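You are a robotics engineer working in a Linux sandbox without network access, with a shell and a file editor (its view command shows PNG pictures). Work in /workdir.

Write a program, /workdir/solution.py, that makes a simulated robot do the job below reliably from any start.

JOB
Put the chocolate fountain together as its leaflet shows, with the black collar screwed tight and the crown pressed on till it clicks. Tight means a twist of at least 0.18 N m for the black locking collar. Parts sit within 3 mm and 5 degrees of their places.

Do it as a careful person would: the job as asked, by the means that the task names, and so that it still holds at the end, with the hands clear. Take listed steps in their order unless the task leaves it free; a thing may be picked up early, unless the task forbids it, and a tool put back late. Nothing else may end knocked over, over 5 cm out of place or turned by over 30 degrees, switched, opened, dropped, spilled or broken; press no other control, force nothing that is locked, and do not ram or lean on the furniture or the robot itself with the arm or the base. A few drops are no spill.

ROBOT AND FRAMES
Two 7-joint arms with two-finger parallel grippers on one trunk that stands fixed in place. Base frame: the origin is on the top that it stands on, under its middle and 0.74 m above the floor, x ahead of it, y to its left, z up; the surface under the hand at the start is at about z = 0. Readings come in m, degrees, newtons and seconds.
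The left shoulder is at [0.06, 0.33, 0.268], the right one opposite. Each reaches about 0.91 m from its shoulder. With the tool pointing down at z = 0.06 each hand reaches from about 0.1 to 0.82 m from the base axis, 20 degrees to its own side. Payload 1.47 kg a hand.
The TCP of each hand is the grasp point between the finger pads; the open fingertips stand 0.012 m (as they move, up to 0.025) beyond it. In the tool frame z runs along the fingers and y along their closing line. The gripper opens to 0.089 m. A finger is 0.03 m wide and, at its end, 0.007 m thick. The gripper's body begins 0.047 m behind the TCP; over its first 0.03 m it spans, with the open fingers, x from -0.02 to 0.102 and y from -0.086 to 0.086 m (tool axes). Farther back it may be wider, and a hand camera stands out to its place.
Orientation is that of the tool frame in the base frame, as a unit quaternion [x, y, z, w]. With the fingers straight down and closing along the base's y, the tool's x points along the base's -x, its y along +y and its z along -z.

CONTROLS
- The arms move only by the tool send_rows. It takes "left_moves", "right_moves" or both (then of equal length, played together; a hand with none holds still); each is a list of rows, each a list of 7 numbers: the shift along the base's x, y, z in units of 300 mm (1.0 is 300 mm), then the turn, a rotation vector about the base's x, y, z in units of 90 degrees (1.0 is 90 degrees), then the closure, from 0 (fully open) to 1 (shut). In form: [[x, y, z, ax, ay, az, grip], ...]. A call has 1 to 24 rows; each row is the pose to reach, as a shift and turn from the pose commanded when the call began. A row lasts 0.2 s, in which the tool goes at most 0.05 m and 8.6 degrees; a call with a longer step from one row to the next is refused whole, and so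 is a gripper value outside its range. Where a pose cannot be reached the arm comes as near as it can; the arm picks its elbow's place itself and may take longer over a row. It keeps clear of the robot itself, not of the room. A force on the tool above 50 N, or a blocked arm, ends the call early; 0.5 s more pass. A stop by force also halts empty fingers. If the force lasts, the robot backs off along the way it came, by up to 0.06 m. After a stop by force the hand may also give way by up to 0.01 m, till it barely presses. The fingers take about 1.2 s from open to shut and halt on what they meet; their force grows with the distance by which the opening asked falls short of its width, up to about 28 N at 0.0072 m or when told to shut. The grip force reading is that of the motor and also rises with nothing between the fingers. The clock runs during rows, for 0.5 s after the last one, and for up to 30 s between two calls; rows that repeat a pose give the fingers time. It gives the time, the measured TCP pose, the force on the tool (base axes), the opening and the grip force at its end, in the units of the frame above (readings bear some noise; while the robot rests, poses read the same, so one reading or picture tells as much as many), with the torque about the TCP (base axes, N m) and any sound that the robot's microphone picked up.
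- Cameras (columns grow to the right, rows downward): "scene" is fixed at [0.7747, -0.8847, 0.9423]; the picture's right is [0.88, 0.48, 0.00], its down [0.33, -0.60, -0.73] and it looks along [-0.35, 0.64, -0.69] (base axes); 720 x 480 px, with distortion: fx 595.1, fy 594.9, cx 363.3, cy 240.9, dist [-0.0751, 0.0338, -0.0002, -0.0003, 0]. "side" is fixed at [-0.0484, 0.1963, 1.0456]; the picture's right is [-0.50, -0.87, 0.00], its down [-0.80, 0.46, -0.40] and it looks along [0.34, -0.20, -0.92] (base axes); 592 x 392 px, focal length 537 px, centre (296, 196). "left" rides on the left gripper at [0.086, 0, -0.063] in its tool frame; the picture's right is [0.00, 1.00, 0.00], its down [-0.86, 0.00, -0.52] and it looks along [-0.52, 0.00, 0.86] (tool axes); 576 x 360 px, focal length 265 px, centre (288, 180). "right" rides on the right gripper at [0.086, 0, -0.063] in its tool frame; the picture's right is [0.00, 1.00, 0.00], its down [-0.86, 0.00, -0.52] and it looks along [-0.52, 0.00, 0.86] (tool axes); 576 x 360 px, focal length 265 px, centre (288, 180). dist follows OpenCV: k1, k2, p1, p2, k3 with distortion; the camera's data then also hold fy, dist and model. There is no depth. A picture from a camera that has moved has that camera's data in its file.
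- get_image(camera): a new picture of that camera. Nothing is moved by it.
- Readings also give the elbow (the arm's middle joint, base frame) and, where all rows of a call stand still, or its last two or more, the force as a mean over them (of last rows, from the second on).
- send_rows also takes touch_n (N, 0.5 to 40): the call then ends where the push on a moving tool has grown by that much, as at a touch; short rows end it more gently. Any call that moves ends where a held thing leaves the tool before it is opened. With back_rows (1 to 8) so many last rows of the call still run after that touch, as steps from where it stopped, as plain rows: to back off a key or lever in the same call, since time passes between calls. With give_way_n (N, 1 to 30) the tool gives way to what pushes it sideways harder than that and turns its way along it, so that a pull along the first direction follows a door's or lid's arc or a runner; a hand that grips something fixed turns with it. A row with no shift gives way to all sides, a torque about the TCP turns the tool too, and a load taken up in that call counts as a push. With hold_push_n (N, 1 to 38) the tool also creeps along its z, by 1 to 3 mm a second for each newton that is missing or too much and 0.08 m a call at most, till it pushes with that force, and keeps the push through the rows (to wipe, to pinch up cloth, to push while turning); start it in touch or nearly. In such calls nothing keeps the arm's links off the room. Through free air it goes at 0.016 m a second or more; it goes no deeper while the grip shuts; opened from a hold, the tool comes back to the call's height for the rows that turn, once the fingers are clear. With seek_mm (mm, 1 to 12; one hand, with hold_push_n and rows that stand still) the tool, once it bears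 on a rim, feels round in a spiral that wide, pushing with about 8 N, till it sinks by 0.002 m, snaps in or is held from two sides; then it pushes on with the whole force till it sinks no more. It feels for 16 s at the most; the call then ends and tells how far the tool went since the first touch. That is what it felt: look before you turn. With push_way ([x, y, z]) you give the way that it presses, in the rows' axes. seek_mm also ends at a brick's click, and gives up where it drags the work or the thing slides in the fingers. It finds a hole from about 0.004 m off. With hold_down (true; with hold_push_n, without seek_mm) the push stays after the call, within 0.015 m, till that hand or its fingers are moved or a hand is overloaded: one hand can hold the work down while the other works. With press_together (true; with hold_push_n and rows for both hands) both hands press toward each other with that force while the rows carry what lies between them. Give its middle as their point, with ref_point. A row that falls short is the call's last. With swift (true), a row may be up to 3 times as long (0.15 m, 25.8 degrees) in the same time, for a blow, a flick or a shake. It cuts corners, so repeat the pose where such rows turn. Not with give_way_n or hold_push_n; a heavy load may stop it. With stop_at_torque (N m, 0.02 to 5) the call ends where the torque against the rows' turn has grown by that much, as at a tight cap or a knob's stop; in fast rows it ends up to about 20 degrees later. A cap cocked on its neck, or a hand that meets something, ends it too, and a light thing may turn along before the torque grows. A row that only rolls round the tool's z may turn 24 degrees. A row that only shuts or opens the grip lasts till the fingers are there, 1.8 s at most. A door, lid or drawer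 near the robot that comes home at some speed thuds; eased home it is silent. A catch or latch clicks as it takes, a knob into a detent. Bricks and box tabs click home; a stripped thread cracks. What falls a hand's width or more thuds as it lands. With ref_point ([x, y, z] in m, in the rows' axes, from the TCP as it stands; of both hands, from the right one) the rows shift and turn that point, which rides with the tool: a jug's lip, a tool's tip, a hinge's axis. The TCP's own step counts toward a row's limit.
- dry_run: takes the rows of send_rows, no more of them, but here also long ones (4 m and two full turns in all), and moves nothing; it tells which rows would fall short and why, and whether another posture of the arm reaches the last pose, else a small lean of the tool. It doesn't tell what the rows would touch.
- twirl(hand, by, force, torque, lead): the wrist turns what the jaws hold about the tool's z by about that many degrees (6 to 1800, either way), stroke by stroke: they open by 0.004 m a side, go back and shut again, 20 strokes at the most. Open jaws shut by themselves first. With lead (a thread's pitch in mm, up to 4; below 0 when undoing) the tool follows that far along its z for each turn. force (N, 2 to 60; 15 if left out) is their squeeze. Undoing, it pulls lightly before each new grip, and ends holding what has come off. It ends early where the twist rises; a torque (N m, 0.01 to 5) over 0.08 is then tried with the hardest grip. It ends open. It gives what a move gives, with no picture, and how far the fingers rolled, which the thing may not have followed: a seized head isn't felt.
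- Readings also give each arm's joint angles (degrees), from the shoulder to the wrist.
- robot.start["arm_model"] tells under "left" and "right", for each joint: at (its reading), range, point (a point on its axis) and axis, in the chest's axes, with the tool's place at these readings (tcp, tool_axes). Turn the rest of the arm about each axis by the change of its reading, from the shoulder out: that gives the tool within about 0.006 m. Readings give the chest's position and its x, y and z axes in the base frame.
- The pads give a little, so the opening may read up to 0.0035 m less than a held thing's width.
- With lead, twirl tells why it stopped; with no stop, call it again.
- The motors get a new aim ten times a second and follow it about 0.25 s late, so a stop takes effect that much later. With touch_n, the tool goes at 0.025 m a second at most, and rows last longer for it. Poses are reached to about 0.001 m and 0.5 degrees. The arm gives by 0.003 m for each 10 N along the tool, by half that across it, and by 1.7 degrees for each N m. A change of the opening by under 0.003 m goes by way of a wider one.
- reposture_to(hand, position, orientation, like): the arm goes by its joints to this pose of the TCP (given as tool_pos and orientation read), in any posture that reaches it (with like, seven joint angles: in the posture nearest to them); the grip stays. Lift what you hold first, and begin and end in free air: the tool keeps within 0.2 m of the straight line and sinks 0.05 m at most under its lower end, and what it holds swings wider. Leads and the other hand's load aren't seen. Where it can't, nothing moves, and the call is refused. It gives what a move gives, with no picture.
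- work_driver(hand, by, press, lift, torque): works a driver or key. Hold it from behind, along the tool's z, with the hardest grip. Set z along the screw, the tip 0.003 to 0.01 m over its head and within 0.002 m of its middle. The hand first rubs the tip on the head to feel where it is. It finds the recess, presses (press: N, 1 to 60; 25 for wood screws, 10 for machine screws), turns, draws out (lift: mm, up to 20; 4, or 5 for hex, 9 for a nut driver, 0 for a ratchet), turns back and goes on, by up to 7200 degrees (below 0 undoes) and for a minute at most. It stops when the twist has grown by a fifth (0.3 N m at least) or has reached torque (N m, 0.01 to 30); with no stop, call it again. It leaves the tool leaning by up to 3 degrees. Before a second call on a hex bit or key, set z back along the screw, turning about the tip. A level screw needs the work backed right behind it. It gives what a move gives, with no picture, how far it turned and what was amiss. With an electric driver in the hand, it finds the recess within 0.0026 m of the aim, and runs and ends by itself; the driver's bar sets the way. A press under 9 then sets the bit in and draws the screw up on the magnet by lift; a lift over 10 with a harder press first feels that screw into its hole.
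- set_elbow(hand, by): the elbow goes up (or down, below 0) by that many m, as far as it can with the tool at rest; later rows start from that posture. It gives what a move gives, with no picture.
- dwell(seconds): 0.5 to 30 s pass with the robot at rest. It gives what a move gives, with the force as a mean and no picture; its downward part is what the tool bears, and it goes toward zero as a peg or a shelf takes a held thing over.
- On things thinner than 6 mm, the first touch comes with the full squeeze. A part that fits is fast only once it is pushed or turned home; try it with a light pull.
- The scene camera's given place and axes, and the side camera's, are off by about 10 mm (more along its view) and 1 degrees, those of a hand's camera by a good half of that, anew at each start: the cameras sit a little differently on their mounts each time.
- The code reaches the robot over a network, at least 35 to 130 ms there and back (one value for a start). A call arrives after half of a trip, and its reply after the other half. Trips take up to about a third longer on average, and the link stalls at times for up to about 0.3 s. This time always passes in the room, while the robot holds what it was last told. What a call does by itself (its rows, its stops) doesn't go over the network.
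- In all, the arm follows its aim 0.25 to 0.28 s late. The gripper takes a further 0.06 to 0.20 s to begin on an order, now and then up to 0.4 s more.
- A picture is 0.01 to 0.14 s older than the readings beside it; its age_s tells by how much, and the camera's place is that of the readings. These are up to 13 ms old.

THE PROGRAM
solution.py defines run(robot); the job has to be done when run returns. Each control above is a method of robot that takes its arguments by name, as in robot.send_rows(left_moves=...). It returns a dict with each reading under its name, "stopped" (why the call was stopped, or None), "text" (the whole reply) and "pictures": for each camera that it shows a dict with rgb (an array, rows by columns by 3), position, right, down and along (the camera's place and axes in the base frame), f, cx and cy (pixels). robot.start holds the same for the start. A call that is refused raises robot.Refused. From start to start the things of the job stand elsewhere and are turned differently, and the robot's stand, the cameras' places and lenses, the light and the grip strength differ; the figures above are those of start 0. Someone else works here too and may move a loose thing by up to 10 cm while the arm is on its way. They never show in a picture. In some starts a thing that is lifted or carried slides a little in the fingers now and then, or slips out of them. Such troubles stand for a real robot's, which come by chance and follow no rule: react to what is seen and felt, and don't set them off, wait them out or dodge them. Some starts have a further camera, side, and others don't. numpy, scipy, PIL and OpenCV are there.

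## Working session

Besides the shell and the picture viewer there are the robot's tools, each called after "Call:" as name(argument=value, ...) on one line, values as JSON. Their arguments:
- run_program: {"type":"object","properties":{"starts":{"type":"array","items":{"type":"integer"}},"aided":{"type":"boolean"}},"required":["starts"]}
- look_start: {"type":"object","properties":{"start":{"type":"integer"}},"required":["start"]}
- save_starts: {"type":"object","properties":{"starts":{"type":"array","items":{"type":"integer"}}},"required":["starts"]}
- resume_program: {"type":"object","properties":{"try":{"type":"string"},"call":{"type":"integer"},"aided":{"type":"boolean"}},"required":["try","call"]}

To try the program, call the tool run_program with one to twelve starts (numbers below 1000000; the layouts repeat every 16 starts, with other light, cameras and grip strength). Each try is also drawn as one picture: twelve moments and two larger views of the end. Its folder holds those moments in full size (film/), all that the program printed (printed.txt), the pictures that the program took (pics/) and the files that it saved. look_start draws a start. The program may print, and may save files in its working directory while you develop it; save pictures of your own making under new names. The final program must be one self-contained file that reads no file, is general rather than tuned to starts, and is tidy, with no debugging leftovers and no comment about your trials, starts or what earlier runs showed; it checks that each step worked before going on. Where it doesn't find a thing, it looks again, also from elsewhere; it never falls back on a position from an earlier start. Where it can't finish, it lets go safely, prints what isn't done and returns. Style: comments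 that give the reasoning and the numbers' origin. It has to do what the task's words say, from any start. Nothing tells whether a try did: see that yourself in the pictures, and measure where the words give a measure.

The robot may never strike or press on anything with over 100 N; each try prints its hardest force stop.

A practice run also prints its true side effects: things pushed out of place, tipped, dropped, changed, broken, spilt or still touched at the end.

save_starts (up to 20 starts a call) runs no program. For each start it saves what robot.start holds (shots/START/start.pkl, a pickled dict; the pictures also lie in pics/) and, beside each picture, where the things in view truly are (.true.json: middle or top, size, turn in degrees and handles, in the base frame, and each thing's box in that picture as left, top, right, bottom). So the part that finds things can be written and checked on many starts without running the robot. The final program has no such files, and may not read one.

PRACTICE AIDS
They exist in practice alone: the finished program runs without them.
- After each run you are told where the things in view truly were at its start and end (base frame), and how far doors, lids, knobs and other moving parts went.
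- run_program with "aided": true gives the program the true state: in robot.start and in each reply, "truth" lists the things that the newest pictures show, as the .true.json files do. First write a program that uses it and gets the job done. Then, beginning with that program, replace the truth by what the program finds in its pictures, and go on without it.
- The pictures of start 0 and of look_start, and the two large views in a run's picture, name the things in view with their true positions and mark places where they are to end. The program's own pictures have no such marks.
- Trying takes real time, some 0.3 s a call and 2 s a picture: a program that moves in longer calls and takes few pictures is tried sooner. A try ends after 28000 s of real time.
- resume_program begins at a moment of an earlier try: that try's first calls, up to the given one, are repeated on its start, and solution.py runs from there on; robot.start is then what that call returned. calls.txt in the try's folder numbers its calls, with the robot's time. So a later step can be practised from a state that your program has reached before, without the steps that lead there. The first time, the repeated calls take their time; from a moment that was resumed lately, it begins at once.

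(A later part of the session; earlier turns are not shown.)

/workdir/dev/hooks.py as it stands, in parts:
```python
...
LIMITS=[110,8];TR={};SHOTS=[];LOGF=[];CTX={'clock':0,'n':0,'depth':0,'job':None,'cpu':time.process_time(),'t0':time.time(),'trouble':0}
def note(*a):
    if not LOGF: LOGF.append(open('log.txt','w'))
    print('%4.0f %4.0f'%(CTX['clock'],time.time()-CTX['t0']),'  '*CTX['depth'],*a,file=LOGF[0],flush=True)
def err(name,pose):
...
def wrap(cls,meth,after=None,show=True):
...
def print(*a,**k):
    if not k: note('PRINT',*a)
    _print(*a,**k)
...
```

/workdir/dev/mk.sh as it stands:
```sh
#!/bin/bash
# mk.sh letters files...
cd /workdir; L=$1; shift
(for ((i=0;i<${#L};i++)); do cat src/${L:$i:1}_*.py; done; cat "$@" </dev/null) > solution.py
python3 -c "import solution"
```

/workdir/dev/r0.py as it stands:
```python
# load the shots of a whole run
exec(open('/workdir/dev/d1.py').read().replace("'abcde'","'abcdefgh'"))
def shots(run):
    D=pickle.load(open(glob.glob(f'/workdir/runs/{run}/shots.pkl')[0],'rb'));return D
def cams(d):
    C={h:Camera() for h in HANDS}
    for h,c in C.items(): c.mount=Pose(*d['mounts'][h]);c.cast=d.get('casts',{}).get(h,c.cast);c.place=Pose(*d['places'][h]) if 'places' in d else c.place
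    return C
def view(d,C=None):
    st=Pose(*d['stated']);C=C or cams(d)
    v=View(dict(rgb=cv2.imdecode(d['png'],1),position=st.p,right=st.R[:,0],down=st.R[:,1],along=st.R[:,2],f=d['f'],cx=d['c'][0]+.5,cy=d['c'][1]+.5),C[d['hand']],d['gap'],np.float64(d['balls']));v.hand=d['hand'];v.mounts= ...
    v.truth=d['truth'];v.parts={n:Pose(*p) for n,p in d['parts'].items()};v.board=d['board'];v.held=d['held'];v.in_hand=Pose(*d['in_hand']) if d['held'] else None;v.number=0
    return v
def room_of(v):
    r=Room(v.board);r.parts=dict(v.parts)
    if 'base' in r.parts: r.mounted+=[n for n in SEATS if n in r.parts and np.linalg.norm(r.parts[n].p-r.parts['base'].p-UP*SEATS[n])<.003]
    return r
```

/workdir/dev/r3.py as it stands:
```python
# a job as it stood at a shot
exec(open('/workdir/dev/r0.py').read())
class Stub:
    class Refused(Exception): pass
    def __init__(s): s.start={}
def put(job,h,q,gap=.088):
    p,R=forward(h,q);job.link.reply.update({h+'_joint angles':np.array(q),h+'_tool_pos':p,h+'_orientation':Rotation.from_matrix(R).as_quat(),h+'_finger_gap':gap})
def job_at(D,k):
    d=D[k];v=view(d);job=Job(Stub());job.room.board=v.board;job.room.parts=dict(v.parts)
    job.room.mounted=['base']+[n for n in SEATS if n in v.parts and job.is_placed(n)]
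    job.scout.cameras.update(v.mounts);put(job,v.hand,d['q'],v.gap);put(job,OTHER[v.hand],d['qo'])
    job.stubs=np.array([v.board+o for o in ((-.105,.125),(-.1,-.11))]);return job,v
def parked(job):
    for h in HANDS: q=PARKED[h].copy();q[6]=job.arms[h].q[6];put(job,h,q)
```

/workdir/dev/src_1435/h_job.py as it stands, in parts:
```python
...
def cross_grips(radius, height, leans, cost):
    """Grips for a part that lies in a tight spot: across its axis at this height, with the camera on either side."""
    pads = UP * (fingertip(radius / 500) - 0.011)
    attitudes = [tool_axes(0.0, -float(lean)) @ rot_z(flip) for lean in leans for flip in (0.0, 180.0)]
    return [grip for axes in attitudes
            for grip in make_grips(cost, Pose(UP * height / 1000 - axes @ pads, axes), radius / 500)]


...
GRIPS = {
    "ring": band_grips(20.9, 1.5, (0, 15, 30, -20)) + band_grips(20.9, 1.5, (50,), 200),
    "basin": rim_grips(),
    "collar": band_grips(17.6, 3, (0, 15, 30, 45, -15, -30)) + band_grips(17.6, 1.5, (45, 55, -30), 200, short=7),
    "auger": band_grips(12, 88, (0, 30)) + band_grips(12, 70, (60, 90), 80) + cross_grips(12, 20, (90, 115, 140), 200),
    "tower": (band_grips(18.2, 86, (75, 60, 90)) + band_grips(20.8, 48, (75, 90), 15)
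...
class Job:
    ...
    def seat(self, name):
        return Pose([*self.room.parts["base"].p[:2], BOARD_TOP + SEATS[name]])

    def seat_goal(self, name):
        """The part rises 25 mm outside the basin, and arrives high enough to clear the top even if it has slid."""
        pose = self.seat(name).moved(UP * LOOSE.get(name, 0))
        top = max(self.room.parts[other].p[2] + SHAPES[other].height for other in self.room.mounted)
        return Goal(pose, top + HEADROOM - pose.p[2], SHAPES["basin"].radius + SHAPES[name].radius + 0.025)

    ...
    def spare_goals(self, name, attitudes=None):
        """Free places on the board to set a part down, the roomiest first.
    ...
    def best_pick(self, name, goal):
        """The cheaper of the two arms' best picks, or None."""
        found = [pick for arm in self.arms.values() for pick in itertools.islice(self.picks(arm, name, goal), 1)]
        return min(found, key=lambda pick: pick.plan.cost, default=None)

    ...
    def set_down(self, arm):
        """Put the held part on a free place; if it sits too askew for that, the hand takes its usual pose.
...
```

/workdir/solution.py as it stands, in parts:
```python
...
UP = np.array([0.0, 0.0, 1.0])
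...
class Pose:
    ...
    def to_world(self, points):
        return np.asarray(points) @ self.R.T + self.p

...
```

```bash
cd /workdir && python3 - <<'E'
from PIL import Image, ImageDraw
import glob
rows=[]
for s in (175,176,180,181):
    fs=sorted(glob.glob(f'runs/054_start{s}/film/*.png'))
    print(s,[f.split('/')[-1] for f in fs], Image.open(fs[0]).size)
    rows.append([fs[i] for i in (4,5,6,8,9,11)])
W=260
out=Image.new('RGB',(W*6,W*4))
for r,row in enumerate(rows):
    for c,f in enumerate(row):
        im=Image.open(f).convert('RGB'); w,h=im.size
        cx,cy=int(w*0.58),int(h*0.55); d=int(h*0.22)
        t=im.crop((cx-d,cy-d,cx+d,cy+d)).resize((W,W),Image.LANCZOS)
        ImageDraw.Draw(t).text((3,3),f.split('/')[1][4:]+' '+f.split('_')[-1][:-4],fill='yellow')
        out.paste(t,(c*W,r*W))
out.save('dev/check054.png')
E
python3 dev/lint.py | grep ^word | cut -c1-170; cat dev/stunts2.py | head -60; grep -n "def check_top" -A28 src/g_scout.py; grep -n "def measure_held" -A45 src/g_scout.py
```

```text
175 ['00_0s.png', '01_23s.png', '02_47s.png', '03_84s.png', '04_110s.png', '05_139s.png', '06_165s.png', '07_206s.png', '08_322s.png', '09_400s.png', '10_500s.png', '11_616s.png'] (640, 400)
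176 ['00_0s.png', '01_27s.png', '02_53s.png', '03_74s.png', '04_101s.png', '05_128s.png', '06_164s.png', '07_256s.png', '08_350s.png', '09_409s.png', '10_507s.png', '11_596s.png'] (640, 400)
180 ['00_0s.png', '01_25s.png', '02_48s.png', '03_80s.png', '04_104s.png', '05_131s.png', '06_168s.png', '07_260s.png', '08_354s.png', '09_448s.png', '10_554s.png', '11_653s.png'] (640, 400)
181 ['00_0s.png', '01_22s.png', '02_47s.png', '03_78s.png', '04_101s.png', '05_130s.png', '06_179s.png', '07_300s.png', '08_374s.png', '09_474s.png', '10_588s.png', '11_688s.png'] (640, 400)
word 113 # The right arm as robot.start["arm_model"] gives it, turned back to all joints at zero: its axes
word 114 # run z, y, z, y, z, y, z. The left arm is its mirror image.
word 759 places = (middle + tile)[room.is_open(middle + tile, SHAPES[name].radius)]
word 842 # A slide of over 18 mm takes a part out of the pads, unless it runs along a long part's axis.
word 902 def is_open(self, points, margin):
word 968 self.robot, self.reply, self.sounds = robot, robot.start, ""
word 1144 start, load = self.q, self.load()
word 1145 ends = np.array([start, goal])
word 1160 trees, chance = ([[start]], [[goal]]), self.chance
word 1162 aim = start + (goal - start) * chance.random() + chance.normal(0, min(10 + attempt, 50), 7)
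word 1172 stops, route = out[1:] + back[-2::-1], [start]
word 1475 def best(start, reach, step):
word 1476 parts = {name: pose.moved(start * (name in names)) for name, pose in self.room.parts.items()}
word 1481 return scores.max(), start + shifts[scores.argmax()]
word 2067 def run(robot):

# ---- development only: provoke the mishaps whose handling is to be tried
LIMITS[:]=[130,12]
ST=set()
def once(tag,p):
    if tag in ST: return False
    ST.add(tag);go=np.random.default_rng(int(time.time()*1e6)%2**32).random()<p
    if go: note('PRINT STUNT',tag)
    return go
_lift=Job.lift
def _lift2(job,arm):
    _lift(job,arm)
    if arm.held=='basin' and once('sag',.55):
        c=1-(arm.gap+.005)/FULL_GAP
        job.link.call('send_rows',**{arm.hand+'_moves':[[0,0,.02,0,0,0,c],[0,0,.04,0,0,0,c],[0,0,.06,0,0,0,1],[0,0,.06,0,0,0,1]]})
Job.lift=_lift2
_align=Job.align
def _align2(job,arm,doubt):
    h=_align(job,arm,doubt)
    if arm.held=='auger' and once('auger down',.35): raise Trouble('a stunt')
    if arm.held=='crown' and once('crown tilt',.85):
        t=arm.tool;arm.go(t.turned(turn(t.R[:,1]*np.radians(9)),(t*arm.in_hand).to_world(UP*.003)))
    return h
Job.align=_align2
def _found(s,r,t,name,*a): note('PRINT','FOUND',name,err(name,s.room.parts.get(name)))
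wrap(Scout,'find',_found,False)
222:    def check_top(self, views, held):
223-        """The part that went on last may have been knocked off since, or drawn off by one that was raised again."""
224-        name = self.room.mounted[-1]
225-        body, others = self.room.parts[name].to_world(SHAPES[name].body), self.room.without(name) + held
226-        in_sight = any(view.sees(body, others).mean() > 0.4 for view in views)
227-        if name != "base" and in_sight and all(self.match_within(name, view, 0.003, held) < LIKELY for view in views):
228-            self.forget(self.room.mounted.pop())
229-            raise Trouble("the %s has left its place" % name)
230-
231-    def views_of(self, name, first=None):
232-        """Yields the first view, if one is given, then up to two new close views of a part from other sides."""
233-        middle, views = self.room.parts[name].to_world(SHAPES[name].middle), [first] * bool(first)
234-        yield from views
235-        distance = max(0.2, self.room.unknown + 0.1)
236-        for elevation in (65, 50):
237-            with contextlib.suppress(Blocked):
238-                views.append(self.look(self.arm_for(middle), middle, distance, elevation, views))
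239-                yield views[-1]
240-
241-    def sits_still(self, arm):
242-        """Whether the hand's own camera shows the held part, tilted by under 10 degrees from how it was gripped."""
243-        name, view, others = arm.held, self.picture(arm), self.room.without(arm.held)
244-        gripped = view.tool * arm.in_hand
245-        pose = held_pose([view], name, [gripped], others)
246-        return agreement([view], name, pose, others)[0] > 0.5 and angle_between(pose.axis, gripped.axis) < 10
247-
248-    def measure_held(self, arm, usual, from_beside):
249-        """Measure how the part sits in the fingers; usual is its pose in them as it was gripped.
250-
248:    def measure_held(self, arm, usual, from_beside):
249-        """Measure how the part sits in the fingers; usual is its pose in them as it was gripped.
250-
251-        The hand's own camera sees that foreshortened. The other hand's can see it squarely, from beside,
252-        and is also called in where the part seems to have moved.
253-        """
254-        name, views = arm.held, [self.picture(arm)]
255-        tool, others = views[0].tool, self.room.without(name)
256-        guesses = [tool * usual, tool * arm.in_hand]
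257-        pose = None if from_beside else held_pose(views, name, guesses, others)
258-        if not (pose and is_near(name, pose, guesses[-1], 0.006)):
259-            target, ahead = guesses[0].to_world(SHAPES[name].middle / 2), np.cross(tool.R[:, 1], UP)
260-            with contextlib.suppress(Blocked):
261-                options = viewpoints(arm.other, target, 0.28, 25, [target + ahead, target - ahead])
262-                arm.other.enter(arm.other.plans(options))
263-                views.append(self.picture(arm.other))
264-            arm.other.park()
265-            pose = held_pose(views, name, guesses, others)
266-        arm.in_hand = tool.inverse() * pose
267-        self.track(views, self.room.mounted, [(name, pose)])
268-        if len(views) > 1:
269-            self.check_top(views, [(name, pose)])
270-        return views
```

View /workdir/dev/check054.png

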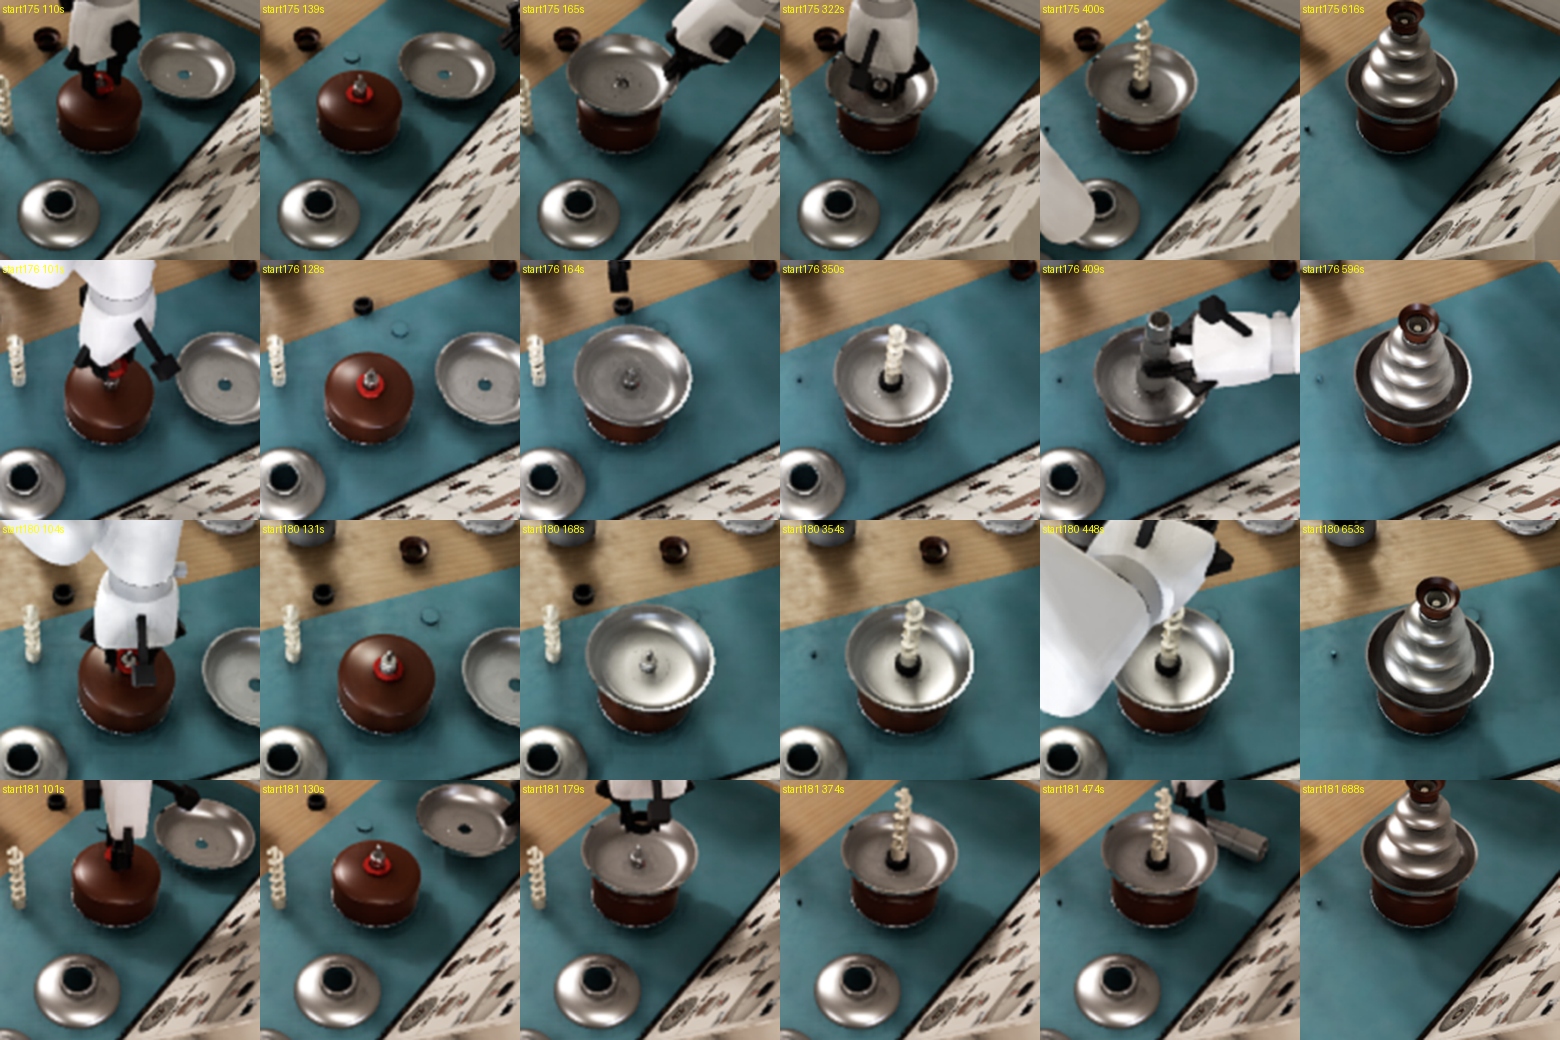

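```bash
cd /workdir && cat > dev/stunts4.py <<'E'

# ---- development only: the auger is laid on the board while the program takes it for mounted
LIMITS[:]=[130,12]
ST=set()
_insert4=Job.insert
class _Skip(Exception): pass
def _ins(job,arm,name):
    if name=='auger' and 'a' not in ST:
        ST.add('a');note('PRINT STUNT','auger laid down, believed mounted')
        job.set_down(arm)
        raise _Skip()
    return _insert4(job,arm,name)
Job.insert=_ins
_mount4=Job.mount
def _mnt(job,name):
    try: _mount4(job,name)
    except _Skip:
        job.room.parts[name]=job.seat(name);job.room.mounted.append(name);job.mishap=False
Job.mount=_mnt
def _found(s,r,t,name,*a): note('PRINT','FOUND',name,err(name,s.room.parts.get(name)))
wrap(Scout,'find',_found,False)
E
cat dev/hooks.py | head -80; dev/mk.sh abcdefgh dev/hooks.py dev/stunts4.py
```

```text
# ---- development hooks: log to files, never steer
import pickle, traceback, os
np.set_printoptions(precision=1, suppress=True, linewidth=200)
NAMES={'black locking collar':'collar','brown crown cup':'crown','chocolate fountain base':'base','cream auger':'auger','large steel tier':'large tier','medium steel tier':'medium tier','small steel tier':'small tier','red sealing ring':'ring','steel chocolate basin':'basin','stepped steel tower':'tower','teal fountain board':'board','chocolate fountain leaflet':'leaflet'}
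LIMITS=[110,8];TR={};SHOTS=[];LOGF=[];CTX={'clock':0,'n':0,'depth':0,'job':None,'cpu':time.process_time(),'t0':time.time(),'trouble':0}
def note(*a):
    if not LOGF: LOGF.append(open('log.txt','w'))
    print('%4.0f %4.0f'%(CTX['clock'],time.time()-CTX['t0']),'  '*CTX['depth'],*a,file=LOGF[0],flush=True)
def err(name,pose):
    t=TR.get(name)
    if pose is None: return 'none'+(' true %s t%s'%(t['centre'],t['tilt']) if t else '')
    m=pose.to_world(SHAPES[name].middle);s='at %s tilt %.1f'%(m*1000,angle_between(pose.axis,UP))
    if t:
        c=np.array(t['centre'])
        if name=='base': c=c+.005*np.array([np.cos(np.radians(t['yaw']+90)),np.sin(np.radians(t['yaw']+90)),0])
        s+=' ERR %s dt %.0f'%((m-c)*1000,angle_between(pose.axis,UP)-t['tilt'])+(' (old)' if t['n']!=CTX['pic'] else '')
    return s
_call=Link.call
def _logged(self,control,**k):
    CTX['n']+=1;before=self.reply;raw=getattr(self.robot,control);got={}
    class R:
        Refused=self.robot.Refused
        def __getattr__(s,n):
            def f(**kk): got['r']=raw(**kk);return got['r']
            return f
    robot,self.robot=self.robot,R()
    try: return _call(self,control,**k)
    finally:
        self.robot=robot;r=got.get('r')
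        if r is None: note('REFUSED',control)
        else:
            CTX['clock']=r.get('clock',CTX['clock'])
            if r.get('truth'):
                CTX['pic']=CTX['n'];t=r['truth'];t=t['things'] if isinstance(t,dict) else t
                if control=='get_image':
                    for x in t:
                        n=NAMES.get(x['name'],x['name']);o=TR.get(n);job=CTX['job']
                        if o and job and n in job.room.parts and o.get('free') and np.linalg.norm(np.subtract(o['centre'],x['centre']))>.004: note('MOVED',n,o['centre'],'->',x['centre'],'tilt',x['tilt'])
                        TR[n]=dict(x,n=CTX['n'],free=job and n in job.room.parts)
            extra={a:b for a,b in r.items() if not a.startswith(('stops so far','head pan','stopped in','left_','right_','chest','left joints','right joints')) and a not in('pictures','text','truth','clock','stopped','arm_model')}
            h=k.get('hand') or ('left' if 'left_moves' in k else 'right')
            opts={a:b for a,b in k.items() if a not in('left_moves','right_moves','hand','position','orientation','like','camera')}
            if control!='get_image':
                q=np.array(r[h+'_joint angles']);F=np.array(r[h+'_wrist_force'])
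                if extra or (r['stopped'] and 'changed by' not in r['stopped']) or control=='twirl' or np.abs(F).max()>9 or abs(r[h+'_wrist_torque'][2])>.12 or os.environ.get('ALL') or ('like' in k and np.abs(q-k['like']).max()>20):
                    note('.',CTX['n'],control,h,opts,'p',np.array(r[h+'_tool_pos'])*1000,'F',F,'T',np.array(r[h+'_wrist_torque'])*100,'gap %.1f'%(r[h+'_finger_gap']*1000),extra or '',(r['stopped'] or '')[:70],np.round(q-k['like']) if 'like' in k else '')
Link.call=_logged
def wrap(cls,meth,after=None,show=True):
    f=getattr(cls,meth)
    def g(self,*a,**k):
        names=[x if isinstance(x,str) else x.hand for x in a if isinstance(x,(str,Arm))]
        if show: note(meth,*names);CTX['depth']+=1
        t=time.process_time()
        try: r=f(self,*a,**k)
        except Trouble as e: note('TROUBLE in',meth,e);CTX['trouble']+=3*(meth=='find');raise
        finally:
            if show: CTX['depth']-=1
        if after: after(self,r,time.process_time()-t,*a,**k)
        return r
    setattr(cls,meth,g)
def _pic(s,v,t,arm):
    if len(SHOTS)>LIMITS[0] or CTX['trouble']>LIMITS[1]: raise RuntimeError('dev limit')
    P=lambda p:(p.p,p.R)
    SHOTS.append(dict(n=CTX['n'],clock=CTX['clock'],hand=arm.hand,casts={h:c.cast for h,c in s.cameras.items()},gap=v.gap,balls=np.float32(v.robot_balls),png=cv2.imencode('.png',v.rgb)[1],stated=P(v.stated),f=v.focal,c=v.centre,
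        places={h:P(c.place) for h,c in s.cameras.items()},mounts={h:P(c.mount) for h,c in s.cameras.items()},truth=dict(TR),parts={n:P(p) for n,p in s.room.parts.items()},board=s.room.board,held=arm.held,in_hand=P(arm.in_hand) if arm.held else None,q=arm.q,qo=arm.other.q));v.number=len(SHOTS)-1
wrap(Scout,'picture',_pic,False)
def _survey(s,r,t):
    note('cpu %.0f'%t,'mounts',[(c.mount.p*1000,Rotation.from_matrix(c.mount.R).as_rotvec()*1000,c.cast*100) for c in s.cameras.values()],'ahead',[round((CAMERA_MOUNT.inverse()*c.place).p[2]*1000,1) for c in s.cameras.values()],'bias',[a.bias*1000 for a in s.arms.values()])
    for n,p in s.room.parts.items(): note('  ',n,err(n,p))
wrap(Scout,'survey',_survey);wrap(Scout,'inspect');wrap(Scout,'find')
wrap(Scout,'confirm',lambda s,r,t,name,view:note('confirm',name,'#%d'%view.number,r,'m %.2f'%match([view],name,s.room.parts[name],s.room.without(name)),'views',len(s.seen[name]),err(name,s.room.parts[name])),False)
def _held(s,V,t,arm,*a,**k):
    v=V[0]
    p=v.tool*arm.in_hand;g=CTX['job'].grip.pose;nom=v.tool*g.inverse();m=SHAPES[arm.held].middle
    note('held',arm.held,'#%d'%v.number,'a',*['%.2f'%agreement([u],arm.held,p,s.room.without(arm.held))[0] for u in V],'slide',(p.to_world(m)-nom.to_world(m))@v.tool.R*1000,np.degrees(np.cross(nom.axis,p.axis)@v.tool.R),err(arm.held,p))
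wrap(Scout,'measure_held',_held,False)
wrap(Scout,'track',lambda s,r,t,v,*a:note('track #%d'%v[-1].number,r,err('base',s.room.parts['base'])),False)
def _shows(s,r,t,name,v):
```

```bash
cd /workdir && python3 - <<'E'
s=open('dev/stunts4.py').read()
s=s.replace("        job.room.parts[name]=job.seat(name);","        job.stubs=np.vstack([job.stubs]+[job.room.parts[name].to_world(UP*h)[:2] for h in (0,.06,.12)])\n        job.room.parts[name]=job.seat(name);")
open('dev/stunts4.py','w').write(s)
E
dev/mk.sh abcdefgh dev/hooks.py dev/stunts4.py; tail -22 solution.py
```

```text
# ---- development only: the auger is laid on the board while the program takes it for mounted
LIMITS[:]=[130,12]
ST=set()
_insert4=Job.insert
class _Skip(Exception): pass
def _ins(job,arm,name):
    if name=='auger' and 'a' not in ST:
        ST.add('a');note('PRINT STUNT','auger laid down, believed mounted')
        job.set_down(arm)
        raise _Skip()
    return _insert4(job,arm,name)
Job.insert=_ins
_mount4=Job.mount
def _mnt(job,name):
    try: _mount4(job,name)
    except _Skip:
        job.stubs=np.vstack([job.stubs]+[job.room.parts[name].to_world(UP*h)[:2] for h in (0,.06,.12)])
        job.room.parts[name]=job.seat(name);job.room.mounted.append(name);job.mishap=False
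Job.mount=_mnt
def _found(s,r,t,name,*a): note('PRINT','FOUND',name,err(name,s.room.parts.get(name)))
wrap(Scout,'find',_found,False)
```

Call:
run_program(starts=[183,184,185,186,187], aided=true)

```text
start 183: the program ran to its end; ended at 935 s after 464 calls; force stops 0; side effects: none; picture: runs/055_start183/film.png
truly, at the start (base frame, m): red sealing ring middle [0.27, 0.127, 0.019], turned -90.0 degrees; steel chocolate basin middle [0.43, 0.202, 0.026], turned -90.0 degrees; cream auger middle [0.275, -0.108, 0.073], turned -90.0 degrees; stepped steel tower middle [0.064, -0.172, 0.021], turned 97.0 degrees; large steel tier middle [0.45, -0.173, 0.025], turned -90.0 degrees; medium steel tier middle [0.445, -0.326, 0.024], turned -90.0 degrees; small steel tier middle [0.2, -0.281, 0.021], turned -26.0 degrees; black locking collar middle [0.179, 0.179, 0.008], turned -8.0 degrees; brown crown cup middle [0.224, 0.333, 0.021], turned -114.0 degrees; chocolate fountain base middle [0.38, 0.002, 0.069], turned -90.0 degrees; teal fountain board middle [0.375, 0.002, 0.011], turned -90.0 degrees; chocolate fountain leaflet middle [0.645, 0.016, 0.133], turned -90.0 degrees
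truly, at the end (base frame, m): red sealing ring middle [0.385, 0.003, 0.087], turned -102.0 degrees; steel chocolate basin middle [0.385, 0.004, 0.106], turned -108.0 degrees; cream auger middle [0.385, 0.003, 0.173], turned -27.0 degrees; stepped steel tower middle [0.385, 0.003, 0.168], turned 93.0 degrees; large steel tier middle [0.385, 0.003, 0.138], turned -72.0 degrees; medium steel tier middle [0.385, 0.002, 0.177], turned -75.0 degrees; small steel tier middle [0.385, 0.002, 0.212], turned -40.0 degrees; black locking collar middle [0.385, 0.003, 0.1], turned -40.0 degrees; brown crown cup middle [0.385, 0.003, 0.243], turned -85.0 degrees
While fitting the ring: the part slipped out of the fingers.
While fitting the tower: reposture_to was refused: it found no way there; nothing moved.
While fitting the tower: the auger has left its place.
The fountain is put together: the collar is tight and the crown has clicked.

start 184: the program ran to its end; ended at 769 s after 401 calls; force stops 0; side effects: none; picture: runs/055_start184/film.png
truly, at the start (base frame, m): red sealing ring middle [0.27, 0.177, 0.019], turned -90.0 degrees; steel chocolate basin middle [0.43, 0.252, 0.026], turned -90.0 degrees; cream auger middle [0.275, -0.058, 0.073], turned -90.0 degrees; stepped steel tower middle [0.071, -0.163, 0.022], turned -94.0 degrees; large steel tier middle [0.45, -0.123, 0.025], turned -90.0 degrees; medium steel tier middle [0.445, -0.276, 0.024], turned -90.0 degrees; small steel tier middle [0.218, -0.307, 0.023], turned 55.0 degrees; black locking collar middle [0.2, 0.393, 0.013], turned -168.0 degrees; brown crown cup middle [0.2, 0.293, 0.018], turned -90.0 degrees; chocolate fountain base middle [0.38, 0.052, 0.069],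 turned -90.0 degrees; teal fountain board middle [0.375, 0.052, 0.011], turned -90.0 degrees; chocolate fountain leaflet middle [0.644, 0.052, 0.133], turned -90.0 degrees
truly, at the end (base frame, m): steel chocolate basin middle [0.385, 0.051, 0.106], turned -93.0 degrees; cream auger middle [0.385, 0.051, 0.173], turned -73.0 degrees; stepped steel tower middle [0.385, 0.05, 0.168], turned -50.0 degrees; large steel tier middle [0.385, 0.049, 0.138], turned -75.0 degrees; medium steel tier middle [0.385, 0.05, 0.177], turned -75.0 degrees; small steel tier middle [0.385, 0.05, 0.212], turned 25.0 degrees; black locking collar middle [0.384, 0.051, 0.1], turned -122.0 degrees; brown crown cup middle [0.385, 0.05, 0.243], turned -89.0 degrees
While fitting the tower: the auger has left its place.
The fountain is put together: the collar is tight and the crown has clicked.

start 185: the program ran to its end; ended at 756 s after 375 calls; force stops 0; side effects: none; picture: runs/055_start185/film.png
truly, at the start (base frame, m): red sealing ring middle [0.27, 0.127, 0.019], turned -90.0 degrees; steel chocolate basin middle [0.43, 0.202, 0.026], turned -90.0 degrees; cream auger middle [0.275, -0.108, 0.073], turned -90.0 degrees; stepped steel tower middle [0.109, -0.118, 0.022], turned -102.0 degrees; large steel tier middle [0.45, -0.173, 0.025], turned -90.0 degrees; medium steel tier middle [0.445, -0.326, 0.024], turned -90.0 degrees; small steel tier middle [0.189, -0.071, 0.02], turned -69.0 degrees; black locking collar middle [0.184, 0.144, 0.008], turned -130.0 degrees; brown crown cup middle [0.213, 0.299, 0.021], turned 124.0 degrees; chocolate fountain base middle [0.38, 0.002, 0.069], turned -90.0 degrees; teal fountain board middle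 [0.375, 0.002, 0.011], turned -90.0 degrees; chocolate fountain leaflet middle [0.644, 0.002, 0.133], turned -90.0 degrees
truly, at the end (base frame, m): red sealing ring middle [0.385, 0.003, 0.087], turned -121.0 degrees; steel chocolate basin middle [0.385, 0.002, 0.106], turned -124.0 degrees; cream auger middle [0.385, 0.003, 0.173], turned -114.0 degrees; stepped steel tower middle [0.385, 0.003, 0.168], turned 25.0 degrees; large steel tier middle [0.385, 0.003, 0.138], turned -90.0 degrees; medium steel tier middle [0.385, 0.003, 0.177], turned -60.0 degrees; small steel tier middle [0.385, 0.003, 0.212], turned 6.0 degrees; black locking collar middle [0.384, 0.002, 0.1], turned -145.0 degrees; brown crown cup middle [0.385, 0.003, 0.243], turned 155.0 degrees
While fitting the tower: the auger has left its place.
The fountain is put together: the collar is tight and the crown has clicked.

start 186: the program ran to its end; ended at 765 s after 300 calls; force stops 0; side effects: none; picture: runs/055_start186/film.png
truly, at the start (base frame, m): red sealing ring middle [0.27, 0.127, 0.019], turned -90.0 degrees; steel chocolate basin middle [0.43, 0.202, 0.026], turned -90.0 degrees; cream auger middle [0.275, -0.108, 0.073], turned -90.0 degrees; stepped steel tower middle [0.233, -0.217, 0.084], turned -115.0 degrees; large steel tier middle [0.45, -0.173, 0.025], turned -90.0 degrees; medium steel tier middle [0.445, -0.326, 0.024], turned -90.0 degrees; small steel tier middle [0.215, -0.36, 0.023], turned -134.0 degrees; black locking collar middle [0.143, 0.046, 0.008], turned 5.0 degrees; brown crown cup middle [0.234, 0.352, 0.021], turned -148.0 degrees; chocolate fountain base middle [0.38, 0.002, 0.069], turned -90.0 degrees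; chocolate fountain leaflet middle [0.644, 0.002, 0.133], turned -90.0 degrees; teal fountain board middle [0.375, 0.002, 0.011], turned -90.0 degrees
truly, at the end (base frame, m): red sealing ring middle [0.384, 0.003, 0.087], turned -123.0 degrees; steel chocolate basin middle [0.386, 0.003, 0.106], turned -108.0 degrees; cream auger middle [0.434, 0.106, 0.021], turned 22.0 degrees; stepped steel tower middle [0.371, 0.241, 0.03], turned 92.0 degrees; large steel tier middle [0.45, -0.173, 0.025], turned -90.0 degrees; medium steel tier middle [0.445, -0.326, 0.024], turned -90.0 degrees; small steel tier middle [0.214, -0.362, 0.022], turned -133.0 degrees; black locking collar middle [0.385, 0.003, 0.1], turned -43.0 degrees; brown crown cup middle [0.234, 0.352, 0.021], turned -148.0 degrees
While fitting the tower: the auger has left its place.
While fitting the auger: neither arm can take the auger from where it lies.
While fitting the auger: neither arm can take the auger from where it lies.
While fitting the auger: neither arm can take the auger from where it lies.
While fitting the auger: neither arm can take the auger from where it lies.
While fitting the auger: neither arm can take the auger from where it lies.
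While fitting the auger: neither arm can take the auger from where it lies.
While fitting the auger: neither arm can take the auger from where it lies.
While fitting the auger: neither arm can take the auger from where it lies.
While fitting the auger: neither arm can take the auger from where it lies.
Not done, as the auger could not be fitted: auger, tower, large tier, medium tier, small tier, crown.

start 187: the program ran to its end; ended at 732 s after 357 calls; force stops 0; side effects: none; picture: runs/055_start187/film.png
truly, at the start (base frame, m): red sealing ring middle [0.27, 0.077, 0.019], turned -90.0 degrees; steel chocolate basin middle [0.43, 0.152, 0.026], turned -90.0 degrees; cream auger middle [0.275, -0.158, 0.073], turned -90.0 degrees; stepped steel tower middle [0.252, -0.38, 0.084], turned -126.0 degrees; large steel tier middle [0.45, -0.223, 0.025], turned -90.0 degrees; medium steel tier middle [0.445, -0.376, 0.024], turned -90.0 degrees; small steel tier middle [0.181, -0.057, 0.019], turned 171.0 degrees; black locking collar middle [0.123, 0.106, 0.008], turned -63.0 degrees; brown crown cup middle [0.196, 0.253, 0.017], turned 3.0 degrees; chocolate fountain base middle [0.38, -0.048, 0.069], turned -90.0 degrees; teal fountain board middle [0.375, -0.048, 0.011], turned -90.0 degrees; chocolate fountain leaflet middle [0.644, -0.048, 0.133], turned -90.0 degrees
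truly, at the end (base frame, m): red sealing ring middle [0.384, -0.048, 0.087], turned -121.0 degrees; steel chocolate basin middle [0.385, -0.048, 0.106], turned -106.0 degrees; cream auger middle [0.385, -0.048, 0.173], turned -31.0 degrees; stepped steel tower middle [0.385, -0.047, 0.168], turned -44.0 degrees; large steel tier middle [0.386, -0.047, 0.138], turned -76.0 degrees; medium steel tier middle [0.386, -0.047, 0.177], turned -75.0 degrees; small steel tier middle [0.385, -0.047, 0.212], turned -84.0 degrees; black locking collar middle [0.385, -0.048, 0.1], turned 151.0 degrees; brown crown cup middle [0.385, -0.047, 0.243], turned 4.0 degrees
While fitting the tower: the auger has left its place.
The fountain is put together: the collar is tight and the crown has clicked.
```

```bash
cd /workdir && cp dev/final_1435.py solution.py
```

```text
(no output)
```

```bash
cd /workdir && cmp solution.py runs/054_start171/solution.py && echo same-as-054; grep -n "STUNT" -A45 runs/055_start186/log.txt | cut -c1-190 | head -75
```

```text
same-as-054
76: 339  573    PRINT STUNT auger laid down, believed mounted
77- 339  573    set_down left
78- 339  574      TROUBLE in carry the left arm finds no free way
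79- 339  574      TROUBLE in carry the left arm finds no free way
80- 339  574      TROUBLE in carry the left arm finds no free way
81- 339  574      TROUBLE in carry the left arm finds no free way
82- 339  574      TROUBLE in carry the left arm finds no free way
83- 339  574      TROUBLE in carry the left arm finds no free way
84- 339  574      TROUBLE in carry the left arm finds no free way
85- 339  574      TROUBLE in carry the left arm finds no free way
86- 339  574      TROUBLE in carry the left arm finds no free way
87- 339  574      TROUBLE in carry the left arm finds no free way
88- 339  574      TROUBLE in carry the left arm finds no free way
89- 339  574      TROUBLE in carry the left arm finds no free way
90- 343  580      carried gap 22.9 q [ 81.  -7. -54. 135.  -8.  50.  92.] F [ 0.1 -0.2 -0.4]
91- 343  580      lay_down left
92- 346  586        sank auger True off [  48.8  140.7 -101. ]
93- 349  591        MOVED auger [0.275, -0.108, 0.073] -> [0.435, 0.146, 0.073] tilt 0
94- 349  591        inspect auger
95- 349  591          confirm auger #28 True m 0.55 views 1 at [435.2 145.9  73. ] tilt 0.0 ERR [ 0.2 -0.1  0. ] dt 0
96- 349  591  mount tower
97- 353  598    chose right cost 114 lean 75 width 36.4 open 52.4 q [ -31.   37.   47.  124.    1.  101. -152.] goal [385.9   3.2  93. ] cpu 4
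98- 363  608    confirm tower #29 True m 0.63 views 4 at [ 232.2 -216.5   84. ] tilt 0.0 ERR [-0.8  0.5 -0. ] dt 0
99- 368  614    gripped gap 36.7 F [ 0.6 -0.6  0.5] grip 27.6
100- 376  624    carried gap 36.7 q [ -38.   24.   64.  100.   49.   96. -113.] F [-0.4  0.8 -0.7]
101- 381  634    track #31 True at [385.1   3.2  68.5] tilt 0.0 ERR [ 0.1  0.4 -0.5] dt 0 (old)
102- 381  634    TROUBLE in measure_held the auger has left its place
103- 381  634    TROUBLE in mount the auger has left its place
104- 381  634  PRINT While fitting the tower: the auger has left its place.
105- 381  634  mount auger
106- 381  634    recover
107- 384  638      set_down right
108- 389  648        . 179 reposture_to right {} p [438.  173.5 165.8] F [-0.8  0.1 14.9] T [-27.  -6.  -2.] gap 36.5   [ 0. -1. -0. -1.  0.  0.  1.]
109- 391  652        carried gap 36.5 q [46. 66. 21. 43. -3. 84. 57.] F [-0.1 -0.4 -0.9]
110- 391  652        lay_down right
111- 394  656          sank tower True off [-90.9 236.8 -54.2]
112- 397  660          inspect tower
113- 397  661            confirm tower #32 True m 0.62 views 1 at [370.7 240.9  30.3] tilt 92.2 ERR [-0.3 -0.1  0.3] dt -2
114- 397  661    find auger
115- 410  675      inspect auger
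116- 413  679        confirm auger #35 True m 0.83 views 3 at [432.9 105.5  18.7] tilt 89.9 ERR [-1.1 -0.5 -2.3] dt -0
117- 413  679    PRINT FOUND auger at [432.9 105.5  18.7] tilt 89.9 ERR [-1.1 -0.5 -2.3] dt -0
118- 417  705    TROUBLE in choose neither arm can take the auger from where it lies
119- 417  705    TROUBLE in mount neither arm can take the auger from where it lies
120- 417  705  PRINT While fitting the auger: neither arm can take the auger from where it lies.
121- 417  705  mount auger
```

View /workdir/runs/055_start186/film.png

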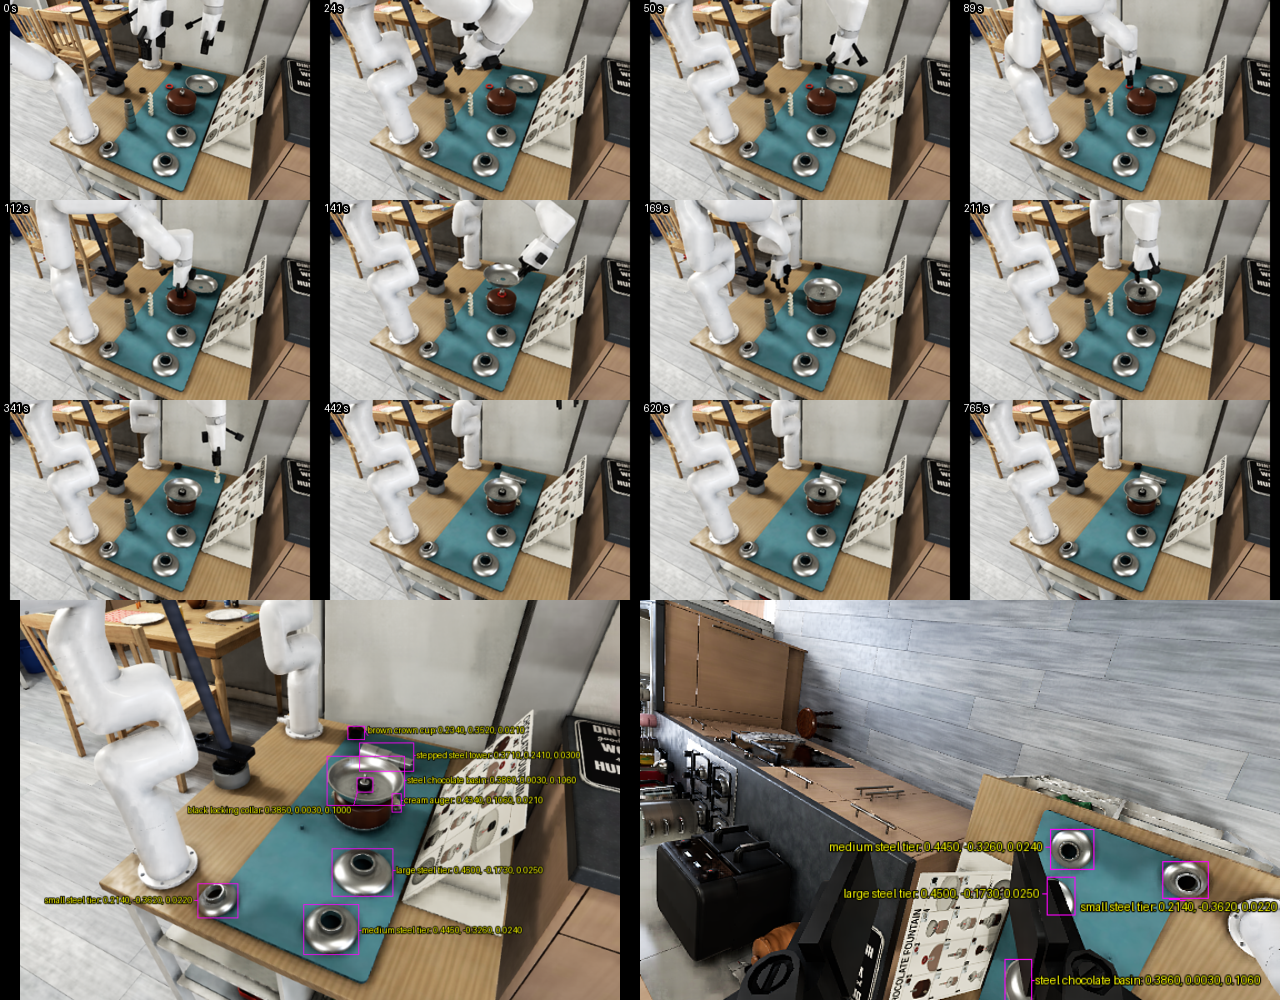

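```bash
cd /workdir && ls runs/055_start186; sed -n 80,120p dev/hooks.py | grep -n -i "pickle\|dump"; ls -t dev/*.py | head -30; grep -l "best_pick" dev/*.py | grep -v final
```

```text
calls.txt
film
film.png
log.txt
pics
printed.txt
shots.pkl
solution.py
34:    pickle.dump(SHOTS,open('shots.pkl','wb'))
dev/stunts4.py
dev/final_1435.py
dev/t51.py
dev/t50.py
dev/final_1352.py
dev/final_1312.py
dev/res.py
dev/stunts3.py
dev/hooks.py
dev/stunts2.py
dev/t42.py
dev/xcrown.py
dev/mkres.py
dev/final_0800.py
dev/t41.py
dev/t40.py
dev/probe.py
dev/pics.py
dev/t39.py
dev/undo.py
dev/final_0450.py
dev/t37.py
dev/t38.py
dev/t36.py
dev/t34.py
dev/r0.py
dev/t35.py
dev/t33.py
dev/lint.py
dev/e7.py
dev/stunts.py
dev/t31.py
dev/t32.py
dev/t38.py
```

```bash
cd /workdir && cat dev/t38.py; echo ------; cat dev/t32.py | head -50; nproc
```

```text
exec(open('/workdir/dev/r3.py').read())
np.set_printoptions(precision=0,suppress=True,linewidth=220)
D=shots('030_start77');job,v=job_at(D,32);parked(job);name='tower';print(job.room.parts[name].p*1000,job.room.parts[name].axis*100)
for sp in job.spare_goals(name)[:18]:
    t=time.time();p=job.best_pick(name,sp)
    print(sp.pose.p*1000,sp.pose.axis*100,p and (p[0].hand,round(p[1].cost),p[2].tools[0].p*1000,p[3].cost,p[1].posture),'%.0fs'%(time.time()-t))
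------
# offline: parts that touch the foot's flange or the mast, all round
__name__='x';exec(open('/workdir/dev/t2.py').read())
name=sys.argv[1].replace('_',' ');n=int(sys.argv[2])
for c,r0 in (((.06,.33),.068),((.06,-.33),.068),((0,0),.054)):
  out=[]
  for a in range(-150,151,30):
    job,T=setup(n);room=job.room
    for k in SEATS:
        if k==name: break
        room.parts[k]=job.seat(k);room.mounted.append(k)
    res=None
    for extra in (.002,.012,.025,.04):
        p=Pose(np.r_[c,0]+rot_z(float(a))[:,0]*(r0+min(SHAPES[name].radius,{'crown':.024}.get(name,1))+extra));cv=p.to_world(BULKS[name].cover[:,:3])
        if np.min(room.distances(cv,[name]))<-.001 or abs(p.p[1]-room.board[1])>.42 or p.p[0]<room.board[0]-.42: continue
        room.parts[name]=p;res='X'
        if job.best_pick(name,job.seat_goal(name)): res='%d'%(extra*1000);break
        if any(job.best_pick(name,s) for s in job.spare_goals(name)[:18:9]): res='%ds'%(extra*1000);break
    out.append('%d:%s'%(a,res or '-'))
  print(name,n,c,' '.join(out),flush=True)
2
```

```bash
cd /workdir && cat > dev/t52.py <<'E'
exec(open('/workdir/dev/r3.py').read())
np.set_printoptions(precision=0,suppress=True,linewidth=220)
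D=shots('055_start186');name='auger'
k=[i for i,s in enumerate(D) if i>=35 and name in s['parts']][0]
job,v=job_at(D,k);parked(job);job.room.mounted=['base','ring','basin','collar']
P=job.room.parts[name];print(k,P.p*1000,P.axis*100,list(job.room.parts))
def show(tag):
    t=time.time()
    for kind,goals in (('seat',[job.seat_goal(name)]),('spare',job.spare_goals(name)[:18:6])):
        for g in goals:
            p=job.best_pick(name,g);print(tag,kind,p and (p[0].hand,round(p[1].cost),p[2].tools[0].p*1000,p[2].tools[0].axis*100,p[3].cost),'%.0fs'%(time.time()-t),flush=True)
show('old')
GRIPS[name]=GRIPS[name]+cross_grips(12,108,(40,65,90),200)
show('new')
E
timeout 200 python3 dev/t52.py
```

```text
35 [457.  46.  19.] [-38.  93.   0.] ['base', 'large tier', 'medium tier', 'small tier', 'crown', 'ring', 'basin', 'collar', 'tower', 'auger']
old seat None 2s
old spare None 3s
old spare None 4s
old spare None 5s
new seat None 2s
new spare None 4s
new spare None 6s
new spare None 8s
```

```bash
cd /workdir && cmp solution.py dev/final_1435.py && cmp solution.py runs/054_start171/solution.py && echo final-in-place && tail -12 solution.py
```

```text
final-in-place
                arm.park()


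def run(robot):
    job = Job(robot)
    try:
        job.assemble()
    except Trouble as trouble:
        print("Not done, as %s: %s." % (trouble, ", ".join(job.unfitted())))
    else:
        print("The fountain is put together: the collar is tight and the crown has clicked.")
    job.withdraw()
```

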